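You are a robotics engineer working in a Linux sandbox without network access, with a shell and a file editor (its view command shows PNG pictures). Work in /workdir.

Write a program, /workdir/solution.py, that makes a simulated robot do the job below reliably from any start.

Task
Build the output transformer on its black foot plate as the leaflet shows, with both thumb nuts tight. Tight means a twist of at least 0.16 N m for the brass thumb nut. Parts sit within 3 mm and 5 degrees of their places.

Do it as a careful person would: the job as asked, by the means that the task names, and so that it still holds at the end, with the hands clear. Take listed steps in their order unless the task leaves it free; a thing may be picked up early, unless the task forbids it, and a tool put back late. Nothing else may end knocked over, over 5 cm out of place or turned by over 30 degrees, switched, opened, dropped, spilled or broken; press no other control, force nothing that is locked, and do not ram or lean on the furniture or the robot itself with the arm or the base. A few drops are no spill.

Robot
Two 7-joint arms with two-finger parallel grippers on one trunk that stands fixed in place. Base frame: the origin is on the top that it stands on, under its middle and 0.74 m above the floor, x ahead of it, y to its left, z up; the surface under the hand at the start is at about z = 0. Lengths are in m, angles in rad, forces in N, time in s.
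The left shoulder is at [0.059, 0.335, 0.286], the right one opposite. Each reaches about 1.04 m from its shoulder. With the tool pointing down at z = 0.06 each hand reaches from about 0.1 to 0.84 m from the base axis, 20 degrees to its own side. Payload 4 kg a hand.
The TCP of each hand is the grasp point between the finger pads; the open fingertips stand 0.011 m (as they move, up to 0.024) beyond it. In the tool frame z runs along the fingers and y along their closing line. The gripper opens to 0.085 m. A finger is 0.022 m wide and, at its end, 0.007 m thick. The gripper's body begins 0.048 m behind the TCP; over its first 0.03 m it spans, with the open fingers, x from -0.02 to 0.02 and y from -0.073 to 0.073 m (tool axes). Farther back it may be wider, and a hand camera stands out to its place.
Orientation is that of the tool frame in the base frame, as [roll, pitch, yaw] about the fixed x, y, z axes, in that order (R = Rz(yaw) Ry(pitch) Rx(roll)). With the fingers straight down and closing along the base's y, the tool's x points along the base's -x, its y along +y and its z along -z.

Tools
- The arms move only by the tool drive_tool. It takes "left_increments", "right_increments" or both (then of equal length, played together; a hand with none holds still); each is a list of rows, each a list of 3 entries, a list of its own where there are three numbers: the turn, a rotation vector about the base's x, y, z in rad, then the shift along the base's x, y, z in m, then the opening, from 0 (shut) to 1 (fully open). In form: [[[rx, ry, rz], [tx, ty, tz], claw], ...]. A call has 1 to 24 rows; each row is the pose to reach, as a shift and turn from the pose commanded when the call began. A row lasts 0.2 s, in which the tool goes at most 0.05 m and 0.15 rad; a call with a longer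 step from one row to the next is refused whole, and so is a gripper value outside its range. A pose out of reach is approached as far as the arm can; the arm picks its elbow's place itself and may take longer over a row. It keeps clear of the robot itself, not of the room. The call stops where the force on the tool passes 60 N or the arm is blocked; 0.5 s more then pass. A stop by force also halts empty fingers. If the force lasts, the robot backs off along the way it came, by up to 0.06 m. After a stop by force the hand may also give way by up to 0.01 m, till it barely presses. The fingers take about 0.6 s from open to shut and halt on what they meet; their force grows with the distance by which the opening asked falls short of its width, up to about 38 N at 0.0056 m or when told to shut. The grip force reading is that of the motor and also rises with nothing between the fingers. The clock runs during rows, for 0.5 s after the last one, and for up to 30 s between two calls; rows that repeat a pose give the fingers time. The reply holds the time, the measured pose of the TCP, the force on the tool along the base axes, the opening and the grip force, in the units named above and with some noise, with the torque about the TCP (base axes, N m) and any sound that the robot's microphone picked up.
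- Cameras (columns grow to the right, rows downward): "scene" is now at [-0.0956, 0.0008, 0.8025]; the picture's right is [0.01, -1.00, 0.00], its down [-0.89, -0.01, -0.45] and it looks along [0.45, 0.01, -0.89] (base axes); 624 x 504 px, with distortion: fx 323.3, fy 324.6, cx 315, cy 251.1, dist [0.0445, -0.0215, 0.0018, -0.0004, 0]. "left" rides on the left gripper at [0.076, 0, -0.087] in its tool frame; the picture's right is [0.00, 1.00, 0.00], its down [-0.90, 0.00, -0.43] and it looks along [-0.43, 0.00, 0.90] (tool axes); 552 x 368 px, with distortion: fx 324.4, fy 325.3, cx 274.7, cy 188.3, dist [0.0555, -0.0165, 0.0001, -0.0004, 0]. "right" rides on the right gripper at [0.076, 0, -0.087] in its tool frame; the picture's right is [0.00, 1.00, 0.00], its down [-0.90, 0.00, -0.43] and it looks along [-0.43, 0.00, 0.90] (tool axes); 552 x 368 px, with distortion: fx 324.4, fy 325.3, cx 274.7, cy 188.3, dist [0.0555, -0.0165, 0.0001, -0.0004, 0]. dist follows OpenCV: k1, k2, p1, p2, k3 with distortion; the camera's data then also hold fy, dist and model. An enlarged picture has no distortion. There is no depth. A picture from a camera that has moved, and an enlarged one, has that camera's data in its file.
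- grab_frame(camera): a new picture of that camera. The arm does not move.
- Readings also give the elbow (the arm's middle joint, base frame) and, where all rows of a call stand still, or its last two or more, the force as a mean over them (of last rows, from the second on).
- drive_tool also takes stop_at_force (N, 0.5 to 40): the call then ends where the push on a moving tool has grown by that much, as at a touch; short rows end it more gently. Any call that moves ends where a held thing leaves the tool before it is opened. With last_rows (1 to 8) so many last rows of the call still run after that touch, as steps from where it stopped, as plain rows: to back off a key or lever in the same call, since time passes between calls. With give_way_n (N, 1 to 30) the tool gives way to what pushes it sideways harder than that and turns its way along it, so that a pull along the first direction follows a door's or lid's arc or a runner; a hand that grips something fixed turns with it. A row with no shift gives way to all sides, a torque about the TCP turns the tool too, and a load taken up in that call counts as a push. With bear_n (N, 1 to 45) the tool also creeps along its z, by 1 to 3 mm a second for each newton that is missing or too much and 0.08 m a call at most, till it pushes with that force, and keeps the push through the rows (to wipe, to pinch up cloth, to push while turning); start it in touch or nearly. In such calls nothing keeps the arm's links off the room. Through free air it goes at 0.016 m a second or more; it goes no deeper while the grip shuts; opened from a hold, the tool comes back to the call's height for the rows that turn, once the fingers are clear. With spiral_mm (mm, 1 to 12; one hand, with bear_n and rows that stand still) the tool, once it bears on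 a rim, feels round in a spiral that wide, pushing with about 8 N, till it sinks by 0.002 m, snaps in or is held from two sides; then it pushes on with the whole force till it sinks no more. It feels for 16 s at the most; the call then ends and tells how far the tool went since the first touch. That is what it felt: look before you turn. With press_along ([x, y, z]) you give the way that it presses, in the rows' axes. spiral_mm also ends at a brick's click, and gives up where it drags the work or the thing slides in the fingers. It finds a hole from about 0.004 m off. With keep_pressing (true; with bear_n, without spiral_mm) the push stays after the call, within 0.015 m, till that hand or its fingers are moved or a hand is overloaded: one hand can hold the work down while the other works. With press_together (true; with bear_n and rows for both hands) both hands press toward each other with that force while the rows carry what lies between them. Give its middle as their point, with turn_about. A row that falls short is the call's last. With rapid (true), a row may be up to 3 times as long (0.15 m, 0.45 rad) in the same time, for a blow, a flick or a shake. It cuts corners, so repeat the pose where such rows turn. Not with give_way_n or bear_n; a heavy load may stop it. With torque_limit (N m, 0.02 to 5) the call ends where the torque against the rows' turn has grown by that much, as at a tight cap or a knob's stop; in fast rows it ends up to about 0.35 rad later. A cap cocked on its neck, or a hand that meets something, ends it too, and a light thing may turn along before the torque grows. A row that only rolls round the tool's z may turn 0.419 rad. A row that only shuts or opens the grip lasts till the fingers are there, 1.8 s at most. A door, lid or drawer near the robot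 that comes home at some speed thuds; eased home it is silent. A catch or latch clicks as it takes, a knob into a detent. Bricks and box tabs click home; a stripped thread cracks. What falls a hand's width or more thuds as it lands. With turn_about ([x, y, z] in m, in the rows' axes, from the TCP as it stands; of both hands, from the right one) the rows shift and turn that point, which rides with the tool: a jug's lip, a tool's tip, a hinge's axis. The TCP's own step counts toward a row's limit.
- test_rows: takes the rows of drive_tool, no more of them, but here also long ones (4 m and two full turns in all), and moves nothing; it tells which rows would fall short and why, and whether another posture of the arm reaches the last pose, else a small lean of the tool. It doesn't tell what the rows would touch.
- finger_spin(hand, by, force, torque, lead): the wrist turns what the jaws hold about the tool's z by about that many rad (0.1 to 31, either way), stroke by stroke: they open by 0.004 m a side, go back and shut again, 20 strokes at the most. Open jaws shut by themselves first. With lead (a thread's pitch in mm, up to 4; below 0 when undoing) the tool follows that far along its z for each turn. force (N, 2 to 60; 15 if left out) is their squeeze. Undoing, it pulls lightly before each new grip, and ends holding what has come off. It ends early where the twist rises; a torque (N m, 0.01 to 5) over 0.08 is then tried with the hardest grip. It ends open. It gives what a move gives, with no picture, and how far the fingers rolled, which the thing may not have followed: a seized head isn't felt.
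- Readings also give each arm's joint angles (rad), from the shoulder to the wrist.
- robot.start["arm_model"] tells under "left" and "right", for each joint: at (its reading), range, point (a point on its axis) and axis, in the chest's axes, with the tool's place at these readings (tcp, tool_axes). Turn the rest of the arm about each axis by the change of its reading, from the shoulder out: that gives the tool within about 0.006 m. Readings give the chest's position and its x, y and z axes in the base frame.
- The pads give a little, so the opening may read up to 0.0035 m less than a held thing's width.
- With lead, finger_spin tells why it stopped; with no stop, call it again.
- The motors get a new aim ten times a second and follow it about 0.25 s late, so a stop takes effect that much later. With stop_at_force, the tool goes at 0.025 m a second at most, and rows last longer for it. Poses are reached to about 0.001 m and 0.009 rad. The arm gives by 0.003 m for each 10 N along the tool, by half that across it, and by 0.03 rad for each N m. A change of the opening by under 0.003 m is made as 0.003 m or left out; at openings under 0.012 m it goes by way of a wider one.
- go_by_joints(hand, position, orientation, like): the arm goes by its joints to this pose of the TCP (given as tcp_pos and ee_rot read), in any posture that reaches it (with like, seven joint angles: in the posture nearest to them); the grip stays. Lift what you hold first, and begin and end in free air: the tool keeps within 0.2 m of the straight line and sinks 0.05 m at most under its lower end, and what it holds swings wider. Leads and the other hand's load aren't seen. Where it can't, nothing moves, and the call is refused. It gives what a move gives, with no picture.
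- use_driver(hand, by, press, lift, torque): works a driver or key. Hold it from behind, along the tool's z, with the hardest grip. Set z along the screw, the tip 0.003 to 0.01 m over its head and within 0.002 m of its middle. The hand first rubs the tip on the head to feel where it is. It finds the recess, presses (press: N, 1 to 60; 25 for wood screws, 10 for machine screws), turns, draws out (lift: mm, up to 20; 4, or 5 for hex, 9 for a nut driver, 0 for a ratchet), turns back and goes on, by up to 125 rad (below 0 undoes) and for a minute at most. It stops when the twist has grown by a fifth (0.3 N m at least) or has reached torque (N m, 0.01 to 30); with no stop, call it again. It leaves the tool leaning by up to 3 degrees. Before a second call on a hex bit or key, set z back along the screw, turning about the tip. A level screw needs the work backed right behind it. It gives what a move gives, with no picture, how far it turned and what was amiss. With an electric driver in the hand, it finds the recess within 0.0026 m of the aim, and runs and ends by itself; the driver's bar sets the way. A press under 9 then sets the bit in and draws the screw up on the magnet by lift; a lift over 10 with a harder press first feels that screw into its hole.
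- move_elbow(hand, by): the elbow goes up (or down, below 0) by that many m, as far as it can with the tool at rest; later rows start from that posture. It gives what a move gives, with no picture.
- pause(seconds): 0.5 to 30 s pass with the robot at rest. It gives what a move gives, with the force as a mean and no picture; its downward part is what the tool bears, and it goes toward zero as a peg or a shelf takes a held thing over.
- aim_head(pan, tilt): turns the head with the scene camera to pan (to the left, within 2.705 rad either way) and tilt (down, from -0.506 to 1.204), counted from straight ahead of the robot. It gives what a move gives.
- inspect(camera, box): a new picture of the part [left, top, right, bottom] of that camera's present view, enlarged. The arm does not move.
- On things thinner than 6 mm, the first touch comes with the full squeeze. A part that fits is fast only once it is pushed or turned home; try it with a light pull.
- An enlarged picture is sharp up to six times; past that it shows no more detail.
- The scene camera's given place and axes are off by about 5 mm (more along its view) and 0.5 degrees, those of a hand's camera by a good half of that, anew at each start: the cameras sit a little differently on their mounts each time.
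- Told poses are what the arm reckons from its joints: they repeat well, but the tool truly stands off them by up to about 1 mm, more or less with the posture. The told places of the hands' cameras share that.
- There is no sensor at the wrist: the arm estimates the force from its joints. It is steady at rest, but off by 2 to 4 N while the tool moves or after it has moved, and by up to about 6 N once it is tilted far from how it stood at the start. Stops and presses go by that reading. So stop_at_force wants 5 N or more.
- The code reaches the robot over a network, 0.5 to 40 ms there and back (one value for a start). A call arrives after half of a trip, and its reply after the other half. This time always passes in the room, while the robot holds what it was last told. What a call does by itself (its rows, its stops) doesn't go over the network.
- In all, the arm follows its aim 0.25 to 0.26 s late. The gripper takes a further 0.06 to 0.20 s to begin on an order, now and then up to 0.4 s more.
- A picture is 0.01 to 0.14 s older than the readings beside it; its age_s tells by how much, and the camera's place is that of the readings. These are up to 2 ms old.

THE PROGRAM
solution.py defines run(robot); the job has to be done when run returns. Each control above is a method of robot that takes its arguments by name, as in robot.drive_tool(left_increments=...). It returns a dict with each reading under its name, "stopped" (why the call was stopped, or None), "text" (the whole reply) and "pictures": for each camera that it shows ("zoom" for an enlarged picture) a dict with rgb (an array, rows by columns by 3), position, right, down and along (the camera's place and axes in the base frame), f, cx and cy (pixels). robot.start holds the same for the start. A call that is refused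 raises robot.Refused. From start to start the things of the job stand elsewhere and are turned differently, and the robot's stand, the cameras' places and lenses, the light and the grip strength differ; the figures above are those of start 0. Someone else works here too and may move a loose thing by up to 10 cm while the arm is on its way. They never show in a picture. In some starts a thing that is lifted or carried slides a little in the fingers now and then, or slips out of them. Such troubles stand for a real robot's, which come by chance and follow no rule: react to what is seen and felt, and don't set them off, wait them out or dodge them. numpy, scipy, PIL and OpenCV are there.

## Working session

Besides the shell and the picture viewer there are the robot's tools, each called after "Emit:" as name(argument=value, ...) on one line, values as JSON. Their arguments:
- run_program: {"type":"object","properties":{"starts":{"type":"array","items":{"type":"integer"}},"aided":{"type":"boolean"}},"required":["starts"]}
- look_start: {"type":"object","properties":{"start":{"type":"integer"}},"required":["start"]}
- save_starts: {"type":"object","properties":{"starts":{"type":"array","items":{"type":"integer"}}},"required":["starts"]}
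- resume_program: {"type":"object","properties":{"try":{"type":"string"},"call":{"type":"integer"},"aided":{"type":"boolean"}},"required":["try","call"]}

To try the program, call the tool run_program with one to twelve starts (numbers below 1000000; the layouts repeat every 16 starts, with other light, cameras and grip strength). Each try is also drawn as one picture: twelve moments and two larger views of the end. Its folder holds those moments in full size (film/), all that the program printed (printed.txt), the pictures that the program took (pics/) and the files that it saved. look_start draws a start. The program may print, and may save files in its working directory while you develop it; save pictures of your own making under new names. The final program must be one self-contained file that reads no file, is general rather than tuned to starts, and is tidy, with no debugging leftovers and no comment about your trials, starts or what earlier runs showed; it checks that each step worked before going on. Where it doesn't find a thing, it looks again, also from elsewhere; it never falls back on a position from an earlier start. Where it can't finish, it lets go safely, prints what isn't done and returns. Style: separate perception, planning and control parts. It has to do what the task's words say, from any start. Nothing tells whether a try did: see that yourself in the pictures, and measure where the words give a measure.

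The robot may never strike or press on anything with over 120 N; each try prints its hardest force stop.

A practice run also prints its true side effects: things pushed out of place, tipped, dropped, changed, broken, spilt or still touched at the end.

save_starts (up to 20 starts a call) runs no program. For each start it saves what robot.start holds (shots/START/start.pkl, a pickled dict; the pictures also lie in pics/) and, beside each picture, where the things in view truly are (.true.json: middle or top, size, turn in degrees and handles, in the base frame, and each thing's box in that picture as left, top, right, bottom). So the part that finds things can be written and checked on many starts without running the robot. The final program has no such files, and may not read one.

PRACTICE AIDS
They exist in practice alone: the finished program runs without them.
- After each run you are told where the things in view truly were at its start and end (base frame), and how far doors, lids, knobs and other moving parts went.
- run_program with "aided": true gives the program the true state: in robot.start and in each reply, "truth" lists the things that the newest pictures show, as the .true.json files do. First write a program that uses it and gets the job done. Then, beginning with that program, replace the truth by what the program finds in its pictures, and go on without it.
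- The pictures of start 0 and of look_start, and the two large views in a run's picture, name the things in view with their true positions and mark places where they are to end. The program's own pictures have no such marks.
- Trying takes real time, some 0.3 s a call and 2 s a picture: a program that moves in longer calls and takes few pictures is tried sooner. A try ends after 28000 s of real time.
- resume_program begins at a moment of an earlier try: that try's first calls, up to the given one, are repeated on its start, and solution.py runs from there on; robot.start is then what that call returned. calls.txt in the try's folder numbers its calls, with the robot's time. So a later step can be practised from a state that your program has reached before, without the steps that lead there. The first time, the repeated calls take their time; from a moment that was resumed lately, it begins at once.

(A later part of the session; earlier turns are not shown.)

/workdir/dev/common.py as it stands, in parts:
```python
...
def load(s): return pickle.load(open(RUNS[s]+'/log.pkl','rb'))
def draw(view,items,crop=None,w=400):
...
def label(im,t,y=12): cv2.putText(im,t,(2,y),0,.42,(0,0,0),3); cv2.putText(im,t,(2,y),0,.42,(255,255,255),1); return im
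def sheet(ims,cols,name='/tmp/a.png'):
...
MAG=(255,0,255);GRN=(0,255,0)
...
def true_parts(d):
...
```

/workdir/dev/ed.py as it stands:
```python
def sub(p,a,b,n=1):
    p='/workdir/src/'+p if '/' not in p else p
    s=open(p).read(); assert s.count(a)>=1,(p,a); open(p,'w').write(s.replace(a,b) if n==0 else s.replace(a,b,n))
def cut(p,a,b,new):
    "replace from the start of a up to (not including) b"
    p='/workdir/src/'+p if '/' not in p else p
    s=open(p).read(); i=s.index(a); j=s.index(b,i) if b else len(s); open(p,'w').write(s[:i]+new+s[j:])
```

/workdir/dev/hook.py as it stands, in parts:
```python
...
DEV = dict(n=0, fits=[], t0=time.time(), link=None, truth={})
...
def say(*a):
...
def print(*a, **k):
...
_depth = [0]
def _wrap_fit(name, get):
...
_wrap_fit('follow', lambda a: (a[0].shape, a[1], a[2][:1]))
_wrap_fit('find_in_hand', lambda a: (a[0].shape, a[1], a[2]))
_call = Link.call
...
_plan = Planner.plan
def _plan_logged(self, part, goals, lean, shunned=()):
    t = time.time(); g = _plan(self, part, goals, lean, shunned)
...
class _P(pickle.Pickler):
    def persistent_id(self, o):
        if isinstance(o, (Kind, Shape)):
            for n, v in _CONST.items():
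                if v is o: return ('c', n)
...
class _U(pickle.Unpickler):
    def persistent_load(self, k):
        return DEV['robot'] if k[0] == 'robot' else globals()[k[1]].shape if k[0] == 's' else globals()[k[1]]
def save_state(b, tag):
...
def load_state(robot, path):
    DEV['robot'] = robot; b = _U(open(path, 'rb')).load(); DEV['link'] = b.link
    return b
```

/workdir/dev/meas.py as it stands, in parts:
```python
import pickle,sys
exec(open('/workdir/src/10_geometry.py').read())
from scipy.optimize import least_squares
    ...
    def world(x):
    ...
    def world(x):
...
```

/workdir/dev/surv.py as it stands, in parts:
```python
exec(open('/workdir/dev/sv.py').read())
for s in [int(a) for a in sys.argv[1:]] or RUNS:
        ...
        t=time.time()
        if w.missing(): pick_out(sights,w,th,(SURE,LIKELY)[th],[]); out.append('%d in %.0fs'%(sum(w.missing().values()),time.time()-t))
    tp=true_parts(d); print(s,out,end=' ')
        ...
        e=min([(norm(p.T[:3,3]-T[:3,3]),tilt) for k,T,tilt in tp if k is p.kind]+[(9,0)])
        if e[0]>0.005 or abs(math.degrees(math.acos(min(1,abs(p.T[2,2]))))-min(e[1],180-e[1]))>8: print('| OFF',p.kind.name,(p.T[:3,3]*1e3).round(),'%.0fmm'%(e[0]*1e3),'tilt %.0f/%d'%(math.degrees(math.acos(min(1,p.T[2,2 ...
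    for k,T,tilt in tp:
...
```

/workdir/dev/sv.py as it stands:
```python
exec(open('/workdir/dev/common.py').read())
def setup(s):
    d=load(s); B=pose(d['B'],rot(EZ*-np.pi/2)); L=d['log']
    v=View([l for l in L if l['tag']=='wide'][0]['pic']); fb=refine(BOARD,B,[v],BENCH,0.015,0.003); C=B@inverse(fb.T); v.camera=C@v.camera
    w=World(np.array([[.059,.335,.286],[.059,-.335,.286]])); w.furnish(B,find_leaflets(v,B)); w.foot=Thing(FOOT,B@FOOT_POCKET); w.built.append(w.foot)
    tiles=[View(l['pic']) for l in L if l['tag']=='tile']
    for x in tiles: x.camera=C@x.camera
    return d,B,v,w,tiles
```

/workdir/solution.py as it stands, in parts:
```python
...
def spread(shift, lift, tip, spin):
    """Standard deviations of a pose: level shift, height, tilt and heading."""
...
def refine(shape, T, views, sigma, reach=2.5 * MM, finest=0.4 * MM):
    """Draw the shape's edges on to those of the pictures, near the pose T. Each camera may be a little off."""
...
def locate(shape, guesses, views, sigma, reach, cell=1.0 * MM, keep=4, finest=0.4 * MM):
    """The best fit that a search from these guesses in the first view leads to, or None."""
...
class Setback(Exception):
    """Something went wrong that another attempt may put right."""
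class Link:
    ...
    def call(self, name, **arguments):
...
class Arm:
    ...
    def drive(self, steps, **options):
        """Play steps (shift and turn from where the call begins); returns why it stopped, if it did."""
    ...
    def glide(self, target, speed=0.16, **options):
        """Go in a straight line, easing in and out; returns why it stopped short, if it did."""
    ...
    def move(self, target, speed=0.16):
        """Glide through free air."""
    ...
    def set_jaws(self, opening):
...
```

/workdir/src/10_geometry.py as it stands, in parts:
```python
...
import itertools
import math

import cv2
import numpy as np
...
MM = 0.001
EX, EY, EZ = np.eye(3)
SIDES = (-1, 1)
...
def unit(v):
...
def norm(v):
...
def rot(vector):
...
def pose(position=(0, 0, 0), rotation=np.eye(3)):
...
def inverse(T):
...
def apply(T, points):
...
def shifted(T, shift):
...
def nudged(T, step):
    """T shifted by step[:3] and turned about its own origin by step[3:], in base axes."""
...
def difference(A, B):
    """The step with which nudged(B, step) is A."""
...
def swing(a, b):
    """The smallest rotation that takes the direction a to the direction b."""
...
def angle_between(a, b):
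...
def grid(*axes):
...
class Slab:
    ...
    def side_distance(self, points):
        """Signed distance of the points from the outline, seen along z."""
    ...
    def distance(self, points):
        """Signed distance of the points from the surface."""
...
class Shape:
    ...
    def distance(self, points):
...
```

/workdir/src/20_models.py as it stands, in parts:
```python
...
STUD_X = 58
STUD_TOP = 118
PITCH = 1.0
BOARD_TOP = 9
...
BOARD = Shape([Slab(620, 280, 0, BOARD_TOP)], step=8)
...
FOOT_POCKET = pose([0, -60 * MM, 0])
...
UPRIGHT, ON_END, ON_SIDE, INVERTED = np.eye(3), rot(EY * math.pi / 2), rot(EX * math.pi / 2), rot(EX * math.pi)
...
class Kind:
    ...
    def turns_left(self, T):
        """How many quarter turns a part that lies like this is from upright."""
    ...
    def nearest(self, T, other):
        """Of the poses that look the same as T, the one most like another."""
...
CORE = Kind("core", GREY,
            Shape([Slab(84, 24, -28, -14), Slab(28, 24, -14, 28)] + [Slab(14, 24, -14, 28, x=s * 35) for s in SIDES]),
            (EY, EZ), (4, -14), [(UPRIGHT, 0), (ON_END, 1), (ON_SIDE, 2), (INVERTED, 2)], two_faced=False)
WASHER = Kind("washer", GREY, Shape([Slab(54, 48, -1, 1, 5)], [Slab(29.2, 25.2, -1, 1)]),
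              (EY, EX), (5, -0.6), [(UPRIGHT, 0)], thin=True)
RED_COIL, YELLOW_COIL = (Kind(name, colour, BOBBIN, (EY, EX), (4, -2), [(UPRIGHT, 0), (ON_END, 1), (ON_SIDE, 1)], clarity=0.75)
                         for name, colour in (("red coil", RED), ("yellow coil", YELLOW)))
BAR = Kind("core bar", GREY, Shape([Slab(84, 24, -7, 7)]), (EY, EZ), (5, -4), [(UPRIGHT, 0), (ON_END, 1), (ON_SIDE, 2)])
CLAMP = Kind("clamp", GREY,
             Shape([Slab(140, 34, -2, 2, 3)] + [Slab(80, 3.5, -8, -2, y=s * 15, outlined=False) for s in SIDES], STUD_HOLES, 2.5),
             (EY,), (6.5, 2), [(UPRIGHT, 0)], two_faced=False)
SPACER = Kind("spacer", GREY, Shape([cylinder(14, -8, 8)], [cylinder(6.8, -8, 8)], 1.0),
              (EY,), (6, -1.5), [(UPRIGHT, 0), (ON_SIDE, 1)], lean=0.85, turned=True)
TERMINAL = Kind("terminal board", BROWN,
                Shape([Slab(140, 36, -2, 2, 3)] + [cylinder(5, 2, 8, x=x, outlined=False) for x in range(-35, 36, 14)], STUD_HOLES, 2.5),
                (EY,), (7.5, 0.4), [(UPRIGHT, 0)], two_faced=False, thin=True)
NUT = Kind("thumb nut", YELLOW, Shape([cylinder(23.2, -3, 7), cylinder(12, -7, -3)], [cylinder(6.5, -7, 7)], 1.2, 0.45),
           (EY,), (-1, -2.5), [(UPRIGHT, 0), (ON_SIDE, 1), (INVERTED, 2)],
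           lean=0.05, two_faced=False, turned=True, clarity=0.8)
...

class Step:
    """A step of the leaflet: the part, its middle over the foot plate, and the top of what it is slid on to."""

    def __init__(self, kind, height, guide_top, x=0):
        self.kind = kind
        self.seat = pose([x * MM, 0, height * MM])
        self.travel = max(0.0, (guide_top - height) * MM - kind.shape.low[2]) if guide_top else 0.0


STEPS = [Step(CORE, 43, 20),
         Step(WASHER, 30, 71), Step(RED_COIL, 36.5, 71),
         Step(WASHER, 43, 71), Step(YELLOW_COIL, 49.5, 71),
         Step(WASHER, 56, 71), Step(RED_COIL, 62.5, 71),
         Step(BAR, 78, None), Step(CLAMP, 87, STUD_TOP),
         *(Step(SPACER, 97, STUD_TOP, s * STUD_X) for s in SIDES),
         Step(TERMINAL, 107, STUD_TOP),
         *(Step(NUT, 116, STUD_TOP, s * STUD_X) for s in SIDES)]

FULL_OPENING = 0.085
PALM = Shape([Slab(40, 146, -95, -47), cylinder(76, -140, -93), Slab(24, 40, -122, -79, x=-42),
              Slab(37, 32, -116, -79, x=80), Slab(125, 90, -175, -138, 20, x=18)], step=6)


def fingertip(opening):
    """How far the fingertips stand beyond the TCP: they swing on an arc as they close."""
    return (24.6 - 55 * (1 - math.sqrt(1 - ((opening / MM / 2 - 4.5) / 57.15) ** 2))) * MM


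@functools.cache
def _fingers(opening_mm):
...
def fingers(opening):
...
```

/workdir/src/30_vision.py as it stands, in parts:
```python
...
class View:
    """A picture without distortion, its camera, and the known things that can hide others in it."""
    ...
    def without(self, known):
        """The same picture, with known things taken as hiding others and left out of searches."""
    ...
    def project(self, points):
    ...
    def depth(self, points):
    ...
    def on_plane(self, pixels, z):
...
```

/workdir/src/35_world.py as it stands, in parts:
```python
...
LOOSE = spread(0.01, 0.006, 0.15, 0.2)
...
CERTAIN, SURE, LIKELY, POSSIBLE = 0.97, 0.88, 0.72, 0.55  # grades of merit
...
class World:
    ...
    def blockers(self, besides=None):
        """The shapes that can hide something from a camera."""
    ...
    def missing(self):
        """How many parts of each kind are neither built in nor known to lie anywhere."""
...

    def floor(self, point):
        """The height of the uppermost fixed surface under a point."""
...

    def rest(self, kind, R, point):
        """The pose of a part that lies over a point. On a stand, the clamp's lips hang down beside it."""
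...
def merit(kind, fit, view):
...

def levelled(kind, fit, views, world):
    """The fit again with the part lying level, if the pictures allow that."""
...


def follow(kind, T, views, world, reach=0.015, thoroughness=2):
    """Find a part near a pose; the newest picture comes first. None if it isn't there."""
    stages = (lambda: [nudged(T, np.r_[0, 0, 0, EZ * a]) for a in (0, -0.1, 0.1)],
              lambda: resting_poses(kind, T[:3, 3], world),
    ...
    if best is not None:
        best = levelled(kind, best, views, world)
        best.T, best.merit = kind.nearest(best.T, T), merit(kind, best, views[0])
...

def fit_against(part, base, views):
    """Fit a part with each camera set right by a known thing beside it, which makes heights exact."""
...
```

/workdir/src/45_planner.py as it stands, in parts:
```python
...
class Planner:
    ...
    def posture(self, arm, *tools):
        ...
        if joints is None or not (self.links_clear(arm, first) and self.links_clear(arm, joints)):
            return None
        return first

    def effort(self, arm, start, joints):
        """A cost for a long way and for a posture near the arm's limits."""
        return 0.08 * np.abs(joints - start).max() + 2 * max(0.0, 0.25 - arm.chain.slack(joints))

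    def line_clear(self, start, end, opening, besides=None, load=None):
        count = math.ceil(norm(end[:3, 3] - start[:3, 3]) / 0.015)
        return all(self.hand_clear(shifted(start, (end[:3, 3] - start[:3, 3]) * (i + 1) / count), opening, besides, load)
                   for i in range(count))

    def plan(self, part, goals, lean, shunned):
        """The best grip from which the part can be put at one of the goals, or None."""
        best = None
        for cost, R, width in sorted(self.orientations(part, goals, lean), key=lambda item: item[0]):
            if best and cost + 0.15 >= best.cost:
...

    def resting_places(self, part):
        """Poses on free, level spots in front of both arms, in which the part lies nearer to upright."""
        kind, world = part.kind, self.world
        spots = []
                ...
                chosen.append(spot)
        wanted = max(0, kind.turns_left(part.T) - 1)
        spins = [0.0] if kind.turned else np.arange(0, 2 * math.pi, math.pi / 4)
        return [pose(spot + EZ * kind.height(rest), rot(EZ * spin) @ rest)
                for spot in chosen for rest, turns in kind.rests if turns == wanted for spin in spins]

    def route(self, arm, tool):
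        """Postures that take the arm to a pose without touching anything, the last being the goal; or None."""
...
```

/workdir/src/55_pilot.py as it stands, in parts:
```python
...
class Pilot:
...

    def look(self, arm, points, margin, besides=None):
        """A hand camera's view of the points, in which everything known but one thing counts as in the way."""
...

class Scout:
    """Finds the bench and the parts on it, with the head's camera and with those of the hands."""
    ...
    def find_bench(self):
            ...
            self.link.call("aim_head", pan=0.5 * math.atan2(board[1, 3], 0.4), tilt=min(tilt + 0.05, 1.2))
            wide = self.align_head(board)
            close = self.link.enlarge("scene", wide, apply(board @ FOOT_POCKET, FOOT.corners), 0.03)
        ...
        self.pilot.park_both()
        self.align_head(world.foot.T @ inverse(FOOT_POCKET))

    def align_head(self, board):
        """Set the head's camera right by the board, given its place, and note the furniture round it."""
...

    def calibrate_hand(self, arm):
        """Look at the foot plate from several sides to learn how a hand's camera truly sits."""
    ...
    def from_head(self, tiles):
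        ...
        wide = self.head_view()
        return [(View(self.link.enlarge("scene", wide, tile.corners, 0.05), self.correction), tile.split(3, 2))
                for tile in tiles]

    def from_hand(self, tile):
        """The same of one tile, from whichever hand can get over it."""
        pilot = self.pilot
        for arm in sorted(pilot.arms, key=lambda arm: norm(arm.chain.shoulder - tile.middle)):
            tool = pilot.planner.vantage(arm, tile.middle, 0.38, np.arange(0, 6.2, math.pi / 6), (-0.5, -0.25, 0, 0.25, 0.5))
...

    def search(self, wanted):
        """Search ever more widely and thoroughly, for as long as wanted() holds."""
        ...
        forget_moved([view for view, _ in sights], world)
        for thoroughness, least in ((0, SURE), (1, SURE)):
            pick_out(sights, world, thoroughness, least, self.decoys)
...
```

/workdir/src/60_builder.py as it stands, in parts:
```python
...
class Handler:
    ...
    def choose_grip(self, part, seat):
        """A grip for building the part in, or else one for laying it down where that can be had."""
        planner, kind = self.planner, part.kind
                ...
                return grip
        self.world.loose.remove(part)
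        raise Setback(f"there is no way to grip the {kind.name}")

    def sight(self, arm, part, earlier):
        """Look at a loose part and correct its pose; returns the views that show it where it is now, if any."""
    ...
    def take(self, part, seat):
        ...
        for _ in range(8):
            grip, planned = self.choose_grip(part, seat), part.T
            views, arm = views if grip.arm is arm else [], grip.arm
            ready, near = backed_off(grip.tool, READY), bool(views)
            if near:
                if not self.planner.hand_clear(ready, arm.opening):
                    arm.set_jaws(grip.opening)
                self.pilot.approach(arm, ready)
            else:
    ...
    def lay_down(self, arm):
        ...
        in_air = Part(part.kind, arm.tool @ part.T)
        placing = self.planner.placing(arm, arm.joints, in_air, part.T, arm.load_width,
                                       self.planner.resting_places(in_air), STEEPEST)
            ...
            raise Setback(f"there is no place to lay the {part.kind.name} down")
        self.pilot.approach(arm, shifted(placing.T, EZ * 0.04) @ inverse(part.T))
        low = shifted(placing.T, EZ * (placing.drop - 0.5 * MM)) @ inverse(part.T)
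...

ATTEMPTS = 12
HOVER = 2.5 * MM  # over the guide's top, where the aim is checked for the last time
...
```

```bash
cd /workdir && python - <<'E'
exec(open('/workdir/dev/ed.py').read())
p='20_models.py'
cut(p,"class Step:","STEPS =",'''class Step:
    """A step of the leaflet: the part, its middle over the foot plate, and the top of what it is slid on to."""

    def __init__(self, kind, height, guide_top, x=0):
        self.kind = kind
        self.seat = pose([x * MM, 0, height * MM])
        self.travel = max(0.0, (guide_top - height) * MM - kind.shape.low[2]) if guide_top else 0.0
        self.tolerance = np.array([1.6, 1.0, 2.4, 50, 50, 25] if kind is BAR else [2.2, 2.2, 2.4, 65, 65, 65]) / 1000

    @property
    def landmarks(self):
        """Groups of points to look at when aiming, in the foot plate's frame."""
        if self.kind in (SPACER, NUT):
            return [self.seat[:3, 3] * EX + grid([0], [0], [STUD_TOP - 20, STUD_TOP]) * MM]
        if self.kind in (CLAMP, TERMINAL):
            return [grid([s * STUD_X], [0], [STUD_TOP - 20, STUD_TOP]) * MM for s in SIDES]
        if self.kind is CORE:
            return [grid([-STUD_X, STUD_X], [-25, 25], [15, 20]) * MM]
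        if self.kind is BAR:
            return [grid([-STUD_X, STUD_X], [-15, 15], [60, STUD_TOP]) * MM]
        return [grid([-42, 42], [-12, 12], [50, 71]) * MM]

    def admits(self, seat, T):
        """Whether a part at the pose T counts as being in its seat."""
        off = inverse(seat) @ self.kind.nearest(T, seat)
        return bool((np.abs(difference(off, np.eye(4))) < self.tolerance).all())


''')
p='35_world.py'
cut(p,"def fit_against(",None,'''def find_near_seat(kind, seat, views):
    """Find a part that may have stuck on the way to its seat, or lies askew; None if it isn't there."""
    tips = [np.zeros(3)] + [a * seat[:3, axis] for axis in (0, 1) for a in (-0.4, -0.2, 0.2, 0.4)]
    guesses = [nudged(seat, np.r_[EZ * z * MM, tip + EZ * spin]) for z in range(0, 41, 4) for tip in tips
               for spin in ((0,) if kind.turned else (-0.12, 0, 0.12))]
    fit = locate(kind.shape, guesses, views, LOOSE, 0.02, keep=8, colour=kind.colour)
    return fit if fit is not None and merit(kind, fit, views[0]) > LIKELY else None


def find_nut(seat, board, views):
    """Find a nut on its stud. Each camera is first set right by the terminal board, which makes the height exact."""
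    settled = []
    for view in views:
        view, nut = copy.copy(view), [(NUT.shape, shifted(seat, EZ * z * MM)) for z in (0, 7)]
        seen = refine(board.shape, board.T, [view.without(nut)], spread(3 * MM, 0.01 * MM, 1e-4, 0.01))
        view.camera, view.slop = shifted(view.camera, board.T[:3, 3] - seen.T[:3, 3]), 0.02 * MM
        settled.append(view)
    fits = [refine(NUT.shape, shifted(seat, EZ * z * MM), settled, spread(1 * MM, 3 * MM, 0.02, 0.02), 2 * MM)
            for z in (0, 2, 4, 6, 8)]
    best = max(fits, key=lambda fit: fit.quality)
    return best if merit(NUT, best, settled[0]) > 0.4 else None
''')
p='45_planner.py'
sub(p,'''    def resting_places(self, part):
        """Poses on free, level spots in front of both arms, in which the part lies nearer to upright."""
''','''    def resting_places(self, part, as_it_is=False):
        """Poses on free, level spots in front of both arms, in which the part lies nearer to upright or as it is."""
''')
cut(p,"        wanted = max(0, kind.turns_left","    def route(",'''        wanted = max(0, kind.turns_left(part.T) - 1)
        rests = [part.T[:3, :3]] if as_it_is else [rest for rest, turns in kind.rests if turns == wanted]
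        spins = [0.0] if kind.turned and not as_it_is else np.arange(0, 2 * math.pi, math.pi / 4)
        return [lying(kind, rot(EZ * spin) @ rest, spot, spot[2]) for spot in chosen for rest in rests for spin in spins]

''')
p='55_pilot.py'
sub(p,"class Scout:",'''    def look_from_both_sides(self, arm, tool, groups, margin, besides):
        """Views of groups of points on the foot plate, from either side of a tool's line of approach."""
        views = []
        for k, points in enumerate(groups):
            points = apply(self.world.foot.T, points)
            for side in SIDES[::1 - 2 * k]:
                sight = tool[:3, :3] @ unit([-0.22, 0.24 * side, 1])
                eye, middle = apply(tool, arm.mount[:3, 3]), points.mean(axis=0)
                self.approach(arm, shifted(tool, middle + sight * (eye[2] - middle[2]) / sight[2] - eye))
                views.append(self.look(arm, points, margin, besides))
        return views


class Scout:''')
sub(p,"+ load)\n\n\n    def look_from","+ load)\n\n    def look_from")
p='60_builder.py'
cut(p,"        placing = self.planner.placing(arm, arm.joints, in_air","        self.pilot.approach(arm, shifted(placing.T, EZ * 0.04)",'''        for as_it_is, most_drop in ((False, 9), (True, 30)):
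            placing = self.planner.placing(arm, arm.joints, in_air, part.T, arm.load_width,
                                           self.planner.resting_places(in_air, as_it_is), STEEPEST + 0.2, most_drop)
            if placing:
                break
        else:
            raise Setback(f"there is no place to lay the {part.kind.name} down")
''')
cut(p,"ATTEMPTS = 12",None,'''ROUNDS = 12       # the most for one step
HOVER = 2.5 * MM  # over the guide's top, where the aim is checked for the last time
STAGE = 2.5 * MM  # the way down between two checks of the aim
ON_FOOT = spread(2 * MM, 1.5 * MM, 0.003, 0.01)

NUT_PLAY = 0.9 * MM  # left under each nut until both are down; one nut alone would tip the clamp
RUNNING_TORQUE = 0.25
TIGHT_TORQUE = 0.45  # N m as the arm estimates it, which may be up to 0.2 more than the true twist
LEAST_SLIP = 0.28    # N m: where the fingers slip on a nut at less, that proves nothing


class Fastening:
    """A thumb nut on its stud, and the hand that turns it."""

    def __init__(self, pilot, arm, step, seat):
        self.pilot, self.arm, self.step, self.seat, self.nut = pilot, arm, step, seat, arm.load
        R = arm.tool[:3, :3]
        self.tool = pose(seat[:3, 3] + EZ * (fingertip(NUT.size[1]) - NUT.depths.mean()), swing(R[:, 2], -EZ) @ R)
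        self.gap, self.tight = None, False

    def spin(self, turns, torque):
        """Turn the nut that is between the fingers; returns why that stopped early, if it did, and the angle."""
        arm = self.arm
        arm.load, arm.claw, self.gap = None, (NUT.size[1] + 2 * RELEASE) / FULL_OPENING, None
        reply = self.pilot.link.call("finger_spin", hand=arm.side, by=2 * math.pi * turns, force=20, torque=torque, lead=PITCH)
        arm.move(shifted(arm.tool, EZ * 0.015), 0.05)
        return reply["stopped"], reply["fingers rolled"]

    def measure(self):
        """See how far the nut stands over its seat; False if it isn't on the stud."""
        arm = self.arm
        board = next(part for part in self.pilot.world.built[1:] if part.kind is TERMINAL)
        self.pilot.rise(arm)
        arm.set_jaws(FULL_OPENING)
        views = self.pilot.look_from_both_sides(arm, aloft(self.tool, FULL_OPENING), self.step.landmarks, 0.024, self.nut)
        fit = find_nut(self.seat, board, views)
        if fit is not None:
            self.gap = fit.T[2, 3] - board.T[2, 3] - (NUT.size[2] / 2 - TERMINAL.shape.low[2])
            self.nut.T = shifted(self.seat, EZ * self.gap)
            print("   gap", self.gap * 1000, fit.quality)
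        return fit is not None

    def turn(self, turns, torque):
        """Put the fingers round the nut, where it was last measured, and turn it."""
        arm, tool = self.arm, shifted(self.tool, EZ * max(self.gap, 0.0))
        self.pilot.approach(arm, aloft(tool, NUT.size[1]))
        arm.set_jaws(NUT.size[1] + 2 * RELEASE)
        arm.move(shifted(tool, EZ * 0.012), 0.08)
        if arm.glide(tool, 0.015, stop_at_force=TOUCH + 2):
            raise Setback("the fingers met something over the thumb nut")
        return self.spin(turns, torque)

    def tighten(self):
        """Turn the nut till it resists; returns whether it was as good as tight before."""
        stopped, rolled = self.turn(3, TIGHT_TORQUE)
        slip = re.search(r"about ([\\d.]+) N m", stopped or "")
        self.tight = bool(stopped) and (float(slip[1]) > LEAST_SLIP if slip else "torque asked" in stopped)
        print("   tighten", stopped, rolled)
        return self.tight and rolled < 4


class Builder:
    """Goes through the steps of the leaflet, going on from what is seen and felt after each setback."""

    def __init__(self, pilot, scout):
        self.pilot, self.scout, self.planner, self.world = pilot, scout, pilot.planner, pilot.world
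        self.handler = Handler(pilot, scout)
        self.done, self.fastenings = set(), []
        self.tries, self.finished = 0, False

    def holder(self):
        return next((arm for arm in self.pilot.arms if arm.load), None)

    def build(self):
        rounds = collections.Counter()
        while not self.finished:
            step = next((step for step in STEPS if step not in self.done), None)
            rounds[step] += 1
            if rounds[step] > ROUNDS:
                raise Setback("too many attempts have failed")
            try:
                self.advance(step) if step else self.fasten()
            except Setback as setback:
                print(f"Setback: {setback}")
                self.recover()

    def recover(self):
        """Draw the hands up, and give a part up as lost if it is no longer between the fingers."""
        for arm in self.pilot.arms:
            if arm.lost_load:
                arm.load = None
            if not arm.parked:
                arm.glide(aloft(arm.tool, arm.opening, arm.load), 0.05)

    def advance(self, step):
        """Take a step's part, unless it is held already, and build it in or lay it down for a better grip."""
        arm = self.holder()
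        if arm is None:
            reference, seat = self.reference(step)
            self.tries = 0
            arm = self.handler.take(self.scout.find(step.kind), reference.T @ seat)
        self.tries += 1
        if self.tries > 3 or not self.build_in(arm, step, feel=self.tries > 1):
            self.handler.lay_down(arm)

    def reference(self, step):
        """The thing by which a step's part is aimed, and the part's seat relative to it."""
        if step.kind in (WASHER, RED_COIL, YELLOW_COIL):
            return self.world.built[1], inverse(STEPS[0].seat) @ step.seat
        return self.world.foot, step.seat

    def build_in(self, arm, step, feel):
        """Aim the held part at its place, put it there and check it; False if the grip doesn't allow that."""
        part = arm.load
        reference, seat = self.reference(step)
        placing = self.planner.placing(arm, arm.joints, part, part.T, arm.load_width, [reference.T @ seat], part.kind.lean)
        if placing is None or not self.can_spin(part):
            return False
        seat = inverse(reference.T) @ placing.T
        high = aloft(placing.T @ inverse(part.T), arm.opening, part)
        views = self.pilot.look_from_both_sides(arm, high, step.landmarks, 0.012, reference)
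        fit = refine(reference.shape, reference.T, views, ON_FOOT)
        if fit.quality < 0.3:
            raise Setback(f"the place for the {part.kind.name} isn't seen")
        reference.T = fit.T
        seat = reference.T @ seat
        self.aim(arm, shifted(seat, EZ * (step.travel + HOVER)))
        if not self.can_spin(part):
            return False
        if step.kind is NUT:
            self.start_nut(arm, step, seat)
        else:
            self.slide_home(arm, step, shifted(seat, EZ * (placing.drop or -0.3 * MM)), feel)
            self.handler.let_go(arm)
            self.check_seat(arm, step, part, seat)
        part.margin = 0.0
        self.world.built.append(part)
        self.done.add(step)
        return True

    @staticmethod
    def can_spin(part):
        """A held nut has to lie on the tool's axis, about which it will be turned."""
        return part.kind is not NUT or (abs(part.T[0, 3]) < 1.5 * MM and abs(part.T[2, 2]) > math.cos(0.07))

    def aim(self, arm, entry):
        """Bring the held part to a pose in stages, measuring each time how it sits in the hand."""
        part, holds = arm.load, []
        self.handler.check_load(arm)
        arm.move(aloft(entry @ inverse(part.T), arm.opening, part))
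        arm.move(shifted(entry, EZ * 3 * STAGE) @ inverse(part.T))
        for k, gain in ((2, 1.0), (1, 0.8), (0, 0.6)):
            self.handler.check_load(arm)
            holds = [T for T in holds if norm(difference(T, part.T)[:3]) < 0.7 * MM] + [part.T]
            part.T = nudged(part.T, np.mean([difference(T, part.T) for T in holds], axis=0))
            gain = gain if len(holds) > 1 else 1.0
            step_down = difference(shifted(entry, EZ * k * STAGE) @ inverse(part.T), arm.tool)
            if arm.drive([step_down * [gain, gain, 1, gain, gain, gain]]):
                raise Setback(f"the {part.kind.name} was stopped over its place")
            print("   aim error", difference(shifted(entry, EZ * k * STAGE), arm.tool @ part.T) * 1000)

    def slide_home(self, arm, step, home, feel):
        """Lower the aimed part, slowly on to its guide; feel round for the way in if asked to."""
        part = arm.load
        home = home @ inverse(part.T)
        entered = shifted(home, EZ * max(0.0, arm.tool[2, 3] - home[2, 3] - HOVER - 0.006))
        arm.glide(entered, 0.008, stop_at_force=TOUCH)
        if feel and step.travel and arm.tool[2, 3] > entered[2, 3] + 2 * MM and not arm.lost_load:
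            arm.drive([np.zeros(6)] * 2, bear_n=TOUCH, spiral_mm=2, press_along=[0, 0, -1])
            home[:2, 3] = arm.tool[:2, 3]
        if home[2, 3] + 0.5 * MM < arm.tool[2, 3] < entered[2, 3] + 2 * MM:
            arm.glide(home, 0.02, stop_at_force=TOUCH + 5 * feel)
        if arm.lost_load or arm.tool[2, 3] > home[2, 3] + 1.8 * MM:
            raise Setback(f"the {part.kind.name} doesn't go home")

    def check_seat(self, arm, step, part, seat):
        """See that a part lies where it should; if it is seen elsewhere, it counts as loose again."""
        arm.set_jaws(FULL_OPENING)
        part.T = seat
        views = self.pilot.look_from_both_sides(arm, arm.tool, step.landmarks[:1], 0.012, part)
        fit = refine(part.shape, seat, views, spread(2 * MM, 2 * MM, 0.02, 0.03))
        print("   seated", part.kind.name, round(fit.quality, 2), difference(fit.T, part.T) * 1000)
        if merit(part.kind, fit, views[0]) < LIKELY or not step.admits(seat, fit.T):
            other = find_near_seat(part.kind, seat, views)
            fit = other if other is not None and other.quality > fit.quality + 0.05 else fit
            if not step.admits(seat, fit.T):
                part.T = fit.T
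                self.world.loose.append(part)
                raise Setback(f"the {part.kind.name} doesn't sit right")
        if step.kind is CORE:
            part.T = fit.T

    def start_nut(self, arm, step, seat):
        """Set the aimed nut on its stud and give it its first turns."""
        arm.glide(shifted(seat, EZ * 0.003) @ inverse(arm.load.T), 0.005, stop_at_force=5)
        if arm.lost_load:
            raise Setback("the thumb nut has slipped out")
        fastening = Fastening(self.pilot, arm, step, seat)
        fastening.nut.T = arm.tool @ arm.load.T
        print("   touch", (fastening.nut.T - seat)[:3, 3] * 1000)
        fastening.spin(3.8, RUNNING_TORQUE)
        self.fastenings.append(fastening)

    def check_nut(self, fastening):
        if fastening.gap is None and not fastening.measure():
            self.fastenings.remove(fastening)
            self.world.built.remove(fastening.nut)
            self.done.remove(fastening.step)
            raise Setback("a thumb nut isn't on its stud")

    def fasten(self):
        """Run both nuts down, then tighten them by turns until neither gives any more."""
        for fastening in self.fastenings[::-1]:
            for _ in range(5):
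                self.check_nut(fastening)
                if fastening.gap < NUT_PLAY + 0.5 * MM:
                    break
                fastening.turn(min(3.8, (fastening.gap - NUT_PLAY) / (PITCH * MM)), RUNNING_TORQUE)
            else:
                raise Setback("a thumb nut doesn't run down")
        for fastening in itertools.islice(itertools.cycle(self.fastenings), 7):
            self.check_nut(fastening)
            if fastening.tighten() and all(other.tight for other in self.fastenings):
                break
        else:
            raise Setback("the thumb nuts don't get tight")
        for fastening in self.fastenings:
            self.check_nut(fastening)
            if abs(fastening.gap) > 2 * MM:
                raise Setback("a thumb nut is tight but not down")
        self.finished = True

    def stand_down(self):
        """Put down whatever is still held and draw both arms back."""
        self.recover()
        arm = self.holder()
        if arm is not None:
            self.handler.lay_down(arm)
        self.pilot.park_both()

    def undone(self):
        names = [step.kind.name for step in STEPS if step not in self.done]
        return (f"not built in: {', '.join(names)}; " if names else "") + "the thumb nuts aren't known to be tight"


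def run(robot):
    pilot = Pilot(robot)
    scout = Scout(pilot)
    builder = Builder(pilot, scout)
    try:
        pilot.unfold()
        scout.find_bench()
        scout.search(pilot.world.missing)
        builder.build()
        print("The transformer is built and both thumb nuts are tight.")
    except Setback as setback:
        print(f"Not finished, as {setback}: {builder.undone()}.")
    try:
        builder.stand_down()
    except Setback as setback:
        print(f"The hands couldn't be drawn clear: {setback}.")
''')
sub('10_geometry.py',"import math\n","import math\nimport re\n")
p='/workdir/dev/hook.py'
sub(p,"def _plan_logged(self, part, goals, lean, shunned=()):","def _plan_logged(self, part, goals, lean, shunned):")
sub(p,"_wrap_fit('find_in_hand'","""_wrap_fit('find_nut', lambda a: (NUT.shape, a[0], a[2]))
_pick = pick_out
def pick_out(sights, world, *a):
    _depth[0] += 1; t = time.time(); before = list(world.loose)
    try: _pick(sights, world, *a)
    finally: _depth[0] -= 1
    say('   pick_out', a[:2], len(sights), '%.1fs' % (time.time() - t), [(p.kind.name, (p.T[:3, 3] * 1e3).round().tolist(), round(math.degrees(math.acos(min(1, p.T[2, 2]))))) for p in world.loose if p not in before], 'missing', [k.name for k in world.missing()])
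_forget = forget_moved
def forget_moved(views, world):
    _depth[0] += 1; before = list(world.loose)
    try: _forget(views, world)
    finally: _depth[0] -= 1
    say('   forgot', [(p.kind.name, (p.T[:3, 3] * 1e3).round().tolist()) for p in before if p not in world.loose])
_wrap_fit('find_in_hand'""")
sub(p,"        if isinstance(o, (Kind, Shape)):\n","        if isinstance(o, Step): return ('step', STEPS.index(o))\n        if isinstance(o, (Kind, Shape)):\n")
sub(p,"        return DEV['robot'] if","        return STEPS[k[1]] if k[0] == 'step' else DEV['robot'] if")
sub(p,"b = _U(open(path, 'rb')).load(); DEV['link'] = b.link","b = _U(open(path, 'rb')).load(); DEV['link'] = b.pilot.link; b.pilot.link.readings = robot.start; DEV['calls'] = int(path[:-4].split('_')[-1])")
open(p,'a').write('''
def _staged(name):
    f = getattr(Builder, name)
    def g(self, *a):
        tag = STEPS.index(a[0]) if a else 14
        say('STEP', tag, a[0].kind.name if a else name, DEV['calls']); save_state(self, tag)
        return f(self, *a)
    setattr(Builder, name, g)
_staged('advance'); _staged('fasten')
_run = run
RESUME = None
def run(robot):
    try:
        if RESUME:
            b = load_state(robot, RESUME)
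            try: b.build()
            except Setback as e: print('gave up', e)
            b.stand_down()
        else: _run(robot)
    except Exception:
        say(traceback.format_exc()); print(traceback.format_exc().splitlines()[-1])
    print('sim %.0f s, real %.0f s' % (DEV['link'].readings['t'], time.time() - DEV['t0']))
''')
E
grep -n "q3 = \|self.cost" src/*.py | head -3; ./build.sh dev/hook.py && python -m pyflakes solution.py 2>/dev/null | head
```

```text
src/45_planner.py:29:        self.arm, self.tool, self.width, self.opening, self.cost = arm, tool, width, opening, cost
src/45_planner.py:36:        self.T, self.drop, self.cost = T, drop, cost
2164 solution.py
```

Emit:
run_program(starts=[2])

```text
start 2: the program ran to its end; ended at 405 s after 403 calls; force stops 0; side effects: none; picture: runs/017_start2/film.png
truly, at the start (base frame, m): three-legged core middle [0.353, 0.342, 0.033], turned -46.0 degrees; insulating washer middle [0.275, -0.267, 0.024], turned -90.0 degrees; red coil middle [0.41, 0.205, 0.015], turned 94.0 degrees; insulating washer middle [0.36, -0.267, 0.024], turned -90.0 degrees; yellow coil middle [0.441, 0.336, 0.01], turned 69.0 degrees; insulating washer middle [0.445, -0.267, 0.024], turned -90.0 degrees; red coil middle [0.324, 0.17, 0.015], turned -12.0 degrees; core bar middle [0.21, 0.118, 0.014], turned -1.0 degrees; steel clamp middle [0.435, 0.085, 0.022], turned -90.0 degrees; ceramic spacer middle [0.237, 0.039, 0.017], turned 67.0 degrees; ceramic spacer middle [0.245, -0.119, 0.017], turned -36.0 degrees; brown terminal board middle [0.435, -0.095, 0.028], turned -90.0 degrees; brass thumb nut middle [0.488, 0.103, 0.016], turned -44.0 degrees; brass thumb nut middle [0.327, -0.164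, 0.016], turned -105.0 degrees; black foot plate middle [0.3, -0.005, 0.063], turned -90.0 degrees; transformer kit board middle [0.36, -0.005, 0.012], turned -90.0 degrees
truly, at the end (base frame, m): three-legged core middle [0.3, -0.005, 0.043], turned -90.0 degrees; red coil middle [0.3, -0.005, 0.064], turned 90.0 degrees; yellow coil middle [0.3, -0.005, 0.05], turned 90.0 degrees; red coil middle [0.299, -0.006, 0.037], turned -90.0 degrees; core bar middle [0.21, 0.118, 0.014], turned -1.0 degrees; steel clamp middle [0.435, 0.085, 0.022], turned -90.0 degrees; ceramic spacer middle [0.237, 0.039, 0.017], turned 67.0 degrees; ceramic spacer middle [0.245, -0.119, 0.017], turned -36.0 degrees; brown terminal board middle [0.435, -0.095, 0.028], turned -90.0 degrees; brass thumb nut middle [0.488, 0.103, 0.016], turned -44.0 degrees; brass thumb nut middle [0.327, -0.164, 0.016], turned -105.0 degrees
Setback: there is no way to grip the core bar
Setback: there is no way to grip the core bar
Setback: there is no way to grip the core bar
Setback: there is no way to grip the core bar
Setback: there is no way to grip the core bar
Setback: there is no way to grip the core bar
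Setback: there is no way to grip the core bar
Setback: there is no way to grip the core bar
Setback: there is no way to grip the core bar
Setback: there is no way to grip the core bar
Setback: there is no way to grip the core bar
Setback: there is no way to grip the core bar
Not finished, as too many attempts have failed: not built in: core bar, clamp, spacer, spacer, terminal board,
sim 356 s, real 382 s
```

```bash
cd /workdir && grep -nE "pick_out|forgot|STEP|seated|plan core bar|SETBACK" runs/017_start2/log.txt | cut -c1-900 | head -40
```

```text
39:  62.9    forgot []
40:  62.9    pick_out (0, 0.88) 9 18.9s [('red coil', [407.0, 205.0, 15.0], 0), ('red coil', [320.0, 170.0, 15.0], 0), ('terminal board', [431.0, -96.0, 26.0], 0), ('thumb nut', [317.0, -163.0, 25.0], 1), ('thumb nut', [485.0, 103.0, 16.0], 0), ('washer', [441.0, -269.0, 24.0], 0), ('core bar', [212.0, 121.0, -2.0], 21), ('spacer', [240.0, -120.0, 17.0], 0), ('spacer', [232.0, 38.0, 17.0], 0), ('clamp', [431.0, 84.0, 26.0], 0), ('yellow coil', [441.0, 337.0, 7.0], 8), ('washer', [270.0, -268.0, 24.0], 0), ('core', [348.0, 341.0, 35.0], 7)] missing ['washer']
41:  62.9    pick_out (1, 0.88) 9 2.9s [] missing ['washer']
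42:  88.7    pick_out (0, 0.88) 4 0.6s [('washer', [360.0, -266.0, 24.0], 0)] missing []
43:  88.7    pick_out (1, 0.88) 4 0.1s [] missing []
44:  88.7 STEP 0 core 48
62: 125.6    seated core 0.89 [-0.08  0.37 -0.49 -0.   -0.33 -4.94]
63: 125.6 STEP 1 washer 82
82: 166.7    seated washer 0.72 [-0.01  0.19  0.69 -5.16 -3.59 -2.  ]
83: 166.7 STEP 2 red coil 116
102: 202.0    seated red coil 0.72 [ -0.53  -1.05   1.09 -15.31   9.1   -2.24]
103: 202.0 STEP 3 washer 150
122: 238.6    seated washer 0.88 [ 0.06 -0.04  0.65 -3.66 -1.19  6.63]
123: 238.6 STEP 4 yellow coil 185
142: 279.0    seated yellow coil 0.7 [ 0.37  0.31  1.12 -5.31 -8.07 -1.57]
143: 279.0 STEP 5 washer 221
162: 314.5    seated washer 0.87 [ 0.43 -0.1   0.93 -4.16 -5.03 -7.52]
163: 314.5 STEP 6 red coil 256
182: 350.3    seated red coil 0.72 [-0.42  0.09  1.62 -4.55  2.89  6.71]
183: 350.3 STEP 7 core bar 291
184: 350.3    plan core bar 1 None 0.2s
185: 350.3    plan core bar 24 None 0.4s
186: 350.3 !! SETBACK there is no way to grip the core bar
188: 352.8 STEP 7 core bar 292
189: 355.9    forgot []
190: 355.9    pick_out (0, 0.88) 9 1.3s [('core bar', [213.0, 121.0, -5.0], 11)] missing []
191: 355.9    pick_out (1, 0.88) 9 0.1s [] missing []
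192: 355.9    plan core bar 1 None 0.2s
193: 355.9    plan core bar 24 None 0.4s
194: 355.9 !! SETBACK there is no way to grip the core bar
196: 355.9 STEP 7 core bar 303
197: 355.9    forgot []
198: 355.9    pick_out (0, 0.88) 9 2.2s [('core bar', [213.0, 121.0, -4.0], 9)] missing []
199: 355.9    pick_out (1, 0.88) 9 0.1s [] missing []
200: 355.9    plan core bar 1 None 0.3s
201: 355.9    plan core bar 24 None 0.5s
202: 355.9 !! SETBACK there is no way to grip the core bar
204: 355.9 STEP 7 core bar 313
205: 355.9    forgot []
206: 355.9    pick_out (0, 0.88) 9 2.4s [('core bar', [213.0, 121.0, -4.0], 9)] missing []
```

```bash
cd /workdir && python - <<'E'
exec(open('/workdir/dev/ed.py').read())
p='20_models.py'
sub(p,"(5, -0.6), [(UPRIGHT, 0)], thin=True)","(5, -0.6), [(UPRIGHT, 0)], thin=True, clarity=0.84)")
sub(p,"(6.5, 2), [(UPRIGHT, 0)], two_faced=False)","(6.5, 2), [(UPRIGHT, 0)], two_faced=False, clarity=0.85)")
sub(p,'''         Step(WASHER, 30, 71), Step(RED_COIL, 36.5, 71),
         Step(WASHER, 43, 71), Step(YELLOW_COIL, 49.5, 71),
         Step(WASHER, 56, 71), Step(RED_COIL, 62.5, 71),''','''         Step(WASHER, 30.1, 71), Step(RED_COIL, 36.9, 71),
         Step(WASHER, 43.5, 71), Step(YELLOW_COIL, 50.2, 71),
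         Step(WASHER, 56.8, 71), Step(RED_COIL, 63.5, 71),''')
p='35_world.py'
cut(p,"def levelled(","\n\ndef follow(",'''def settled(kind, fit, views, world):
    """The fit again with the part resting on the bench, and level if the pictures allow that."""
    view, up = views[0], fit.T[2, :3]
    axis = np.eye(3)[np.abs(up).argmax()]
    if kind.turned and not axis[2]:
        axis = unit(up * [1, 1, 0])
    R = swing(fit.T[:3, :3] @ axis * np.sign(axis @ up), EZ) @ fit.T[:3, :3]
    sunk = world.sunk(apply(fit.T, kind.shape.skin))
    options = [(fit.T[:3, :3], fit.T[2, 3] + sunk, 0.15)] if sunk > 1 * MM or len(views) == 1 else []
    if angle_between(R[2], up) < 0.05 + 1.5 * MM / kind.shape.reach + 0.3 * (len(views) == 1):
        options = [(R, world.rest(kind, R, fit.T[:3, 3])[2, 3], 0.003), (R, fit.T[2, 3], 0.003)][:1 + (sunk < 0)] + options
    for R, height, tip in options:
        if abs(height - fit.T[2, 3]) < 0.03 * view.depth(fit.T[:3, 3]):
            start = pose(view.on_plane(view.project(fit.T[:3, 3]), height), R)
            again = refine(kind.shape, start, views, spread(5 * MM, 0.6 * MM, tip, 0.1), 1.5 * MM)
            if again.quality > fit.quality - (0.12 if sunk > 2 * MM else 0.05):
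                return again
    return fit
''')
sub(p,"best = levelled(","best = settled(")
sub(p,'''    def floor(self, point):''','''    def sunk(self, points):
        """How deep the deepest of the points lies in the table or the board; negative if all are above them."""
        board = -BOARD.distance(apply(inverse(self.board.T), points))
        over = BOARD.solids[0].side_distance(apply(inverse(self.board.T), points)) < -3 * MM
        return float(max(np.where(over, BOARD_TOP * MM - points[:, 2], board).max(), -points[:, 2].min()))

    def floor(self, point):''')
sub(p,'''        board = -BOARD.distance(apply(inverse(self.board.T), points))
        over = BOARD.solids[0].side_distance(apply(inverse(self.board.T), points)) < -3 * MM
        return float(max(np.where(over, BOARD_TOP * MM - points[:, 2], board).max(), -points[:, 2].min()))
''','''        over = BOARD.solids[0].side_distance(apply(inverse(self.board.T), points)) < -1 * MM
        return float((over * BOARD_TOP * MM - points[:, 2]).max())
''')
sub(p,"    settled = []\n","    aligned = []\n"); sub(p,"        settled.append(view)","        aligned.append(view)"); sub(p,"EZ * z * MM), settled,","EZ * z * MM), aligned,"); sub(p,"best, settled[0])","best, aligned[0])")
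p='55_pilot.py'
cut(p,"    def align_head(","    def calibrate_hand",'''    def align_head(self, views, board, finest):
        """Set the head's camera right by views of the board, given its place."""
        shift = board @ inverse(refine(BOARD, board, views, BENCH, 5 * finest, finest).T)
        for view in views:
            view.camera = shift @ view.camera
        self.correction = inverse(views[0].told) @ views[0].camera

    def furnish(self, board):
        """Note the board's place and that of the furniture round it; returns the head's view."""
        wide = self.head_view()
        self.align_head([wide], board, 3 * MM)
        self.world.furnish(board, find_leaflets(wide, board) or [leaflet.T for leaflet in self.world.leaflets])
        return wide

''')
sub(p,"wide = self.align_head(board)","wide = self.furnish(board)")
sub(p,"self.align_head(world.foot.T @ inverse(FOOT_POCKET))","self.furnish(world.foot.T @ inverse(FOOT_POCKET))")
cut(p,'''        return [(View(self.link.enlarge("scene", wide, tile''',"\n    def from_hand",'''        views = [View(self.link.enlarge("scene", wide, tile.corners, 0.05), self.correction, self.world.blockers())
                 for tile in tiles]
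        self.align_head(views, self.world.board.T, 1.2 * MM)
        return [(view, tile.split(3, 2)) for view, tile in zip(views, tiles)]
''')
sub(p,"View(self.link.enlarge(\"scene\", wide, tile.corners, 0.05), self.correction, self.world.blockers())\n                 for tile in tiles]","View(self.link.enlarge(\"scene\", wide, tile.corners, 0.05), self.correction) for tile in tiles]")
cut(p,'''        pilot = self.pilot
        for arm in sorted(pilot.arms''',"    def search(",'''        arm = self.pilot.go_to_see(tile.middle, 0.38)
        return [(self.pilot.look(arm, quarter.corners, 0.05), quarter.split(2, 2)) for quarter in tile.split(2, 2)] if arm else []

''')
sub(p,'''    def look(self, arm, points''','''    def go_to_see(self, point, distance):
        """Bring a hand's camera over a point, with the jaws open; returns that arm, or None if neither can."""
        for arm in sorted(self.arms, key=lambda arm: norm(arm.chain.shoulder - point)):
            tool = self.planner.vantage(arm, point, distance, np.arange(0, 6.2, math.pi / 6), (-0.5, -0.25, 0, 0.25, 0.5))
            if tool is not None and self.planner.route(arm, tool) is not None:
                self.travel(arm, tool)
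                arm.set_jaws(FULL_OPENING)
                return arm
        return None

    def look(self, arm, points''')
sub(p,"((0, SURE), (1, SURE))","((0, SURE), (1, 0.82))",0)
p='60_builder.py'
sub(p,'''        """A grip for building the part in, or else one for laying it down where that can be had."""''','''        """A grip for building the part in, or else one for laying it down where that can be had; or None."""''')
sub(p,'''        self.world.loose.remove(part)
        raise Setback(f"there is no way to grip the {kind.name}")
''','''        return None

    def pin_down(self, part):
        """Measure a part's pose from two sides, for want of a grip from which to look at it."""
        arm = self.pilot.go_to_see(part.T[:3, 3], 0.24)
        views = self.sight(arm, part, []) if arm else []
        if not views:
            self.give_up(part)
        self.pilot.approach(arm, self.planner.aside(arm, arm.tool, 1.5))
        self.sight(arm, part, views)

    def give_up(self, part):
        self.world.loose.remove(part)
        self.scout.decoys.append(part)
        raise Setback(f"the {part.kind.name} isn't where it was seen")
''')
sub(p,'''            grip, planned = self.choose_grip(part, seat), part.T
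''','''            grip, planned = self.choose_grip(part, seat), part.T
            if grip is None:
                self.pin_down(part)
                grip, planned, views = self.choose_grip(part, seat), part.T, []
            if grip is None:
                raise Setback(f"there is no way to grip the {part.kind.name}")
''')
sub(p,'''                self.world.loose.remove(part)
                self.scout.decoys.append(part)
                raise Setback(f"the {part.kind.name} isn't where it was seen")
            tool''','''                self.give_up(part)
            tool''')
sub('/workdir/dev/surv.py',"(SURE,LIKELY)","(SURE,0.82)")
sub('/workdir/dev/sv.py',"    return d,B","    C=B@inverse(refine(BOARD,B,tiles,BENCH,6*MM,1.2*MM).T)\n    for x in tiles: x.camera=C@x.camera\n    return d,B")
sub('/workdir/dev/surv.py',"e[0]>0.005","e[0]>0.003")
E
bash dev/par.sh dev/surv.py
```

```text
0 ['2 in 18s', '0 in 10s'] | OFF core bar [164. -56.   8.] 6mm tilt 163/12 
1 ['0 in 18s'] | OFF thumb nut [207.  69.   7.] 6mm tilt 0/47 
3 ['1 in 18s', '0 in 9s'] 
4 ['1 in 19s', '1 in 9s'] | miss red coil [150. 484.   6.] 0 
6 ['2 in 19s', '1 in 26s'] | miss yellow coil [402. 422.  11.] 11 
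7 ['1 in 19s', '1 in 19s'] | miss core [132.  68.  12.] 90 
8 ['4 in 19s', '2 in 25s'] | miss yellow coil [459. 477.  12.] 16 | miss red coil [175. 519.  12.] 10 
10 ['0 in 20s'] | OFF thumb nut [ 97. -32.   7.] 3mm tilt 0/0 
11 ['1 in 19s', '0 in 9s'] 
14 ['1 in 15s', '0 in 8s'] 
```

```bash
cd /workdir && cat > /tmp/n.py <<'E'
exec(open('/workdir/dev/sv.py').read())
ims=[]
for s,x,y in [(6,402,422),(8,459,477),(7,132,68),(1,207,68),(0,162,-55)]:
    d,B,v,w,tiles=setup(s)
    k,T,tilt=min(true_parts(d),key=lambda p:norm(p[1][:2,3]*1e3-[x,y]))
    tiles=[t.without(w.blockers()) for t in tiles]
    wins=Patch(B@pose([0,-.075,0]),(.42,.345)).split(9,6); sights=[(x,[]) for x in tiles]
    for win in wins:
        i=np.argmin([np.abs((x.project(win.middle)-x.size/2)/x.size).max() for x in tiles]); sights[i][1].append(win)
    L=list(leads(k,sights,w,2 if k.turned else 1))
    near=[i for i,(P,_) in enumerate(L) if norm(P[:2,3]-T[:2,3])<0.02]; print(s,k.name,near)
    for i in near[:2]:
        P,t=L[i]
        for care,reach in ((1,0.008),(1,0.015),(2,0.015)):
            t0=time.time(); f=follow(k,P,[t],w,reach,care)
            im=draw(t,[(k.shape,P if f is None else f.T,MAG),(k.shape,P,GRN)][:1+(f is None)],2.0,260); label(im,'%d #%d %.1fs '%(s,i,time.time()-t0)+('' if f is None else 'q%.2f m%.2f'%(f.quality,f.merit))); ims.append(im)
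sheet(ims,6)
E
python /tmp/n.py
```

```text
6 yellow coil [0, 1, 2, 3, 4, 5, 6, 7, 8, 9, 10, 11]
8 yellow coil [0, 1, 2, 3, 4, 5, 8, 9, 13, 14, 18, 19]
7 core [0, 1, 2, 3, 4, 5, 6, 7, 8]
1 thumb nut [0, 1, 3, 29, 30, 31]
0 core bar [0, 1, 6]
```

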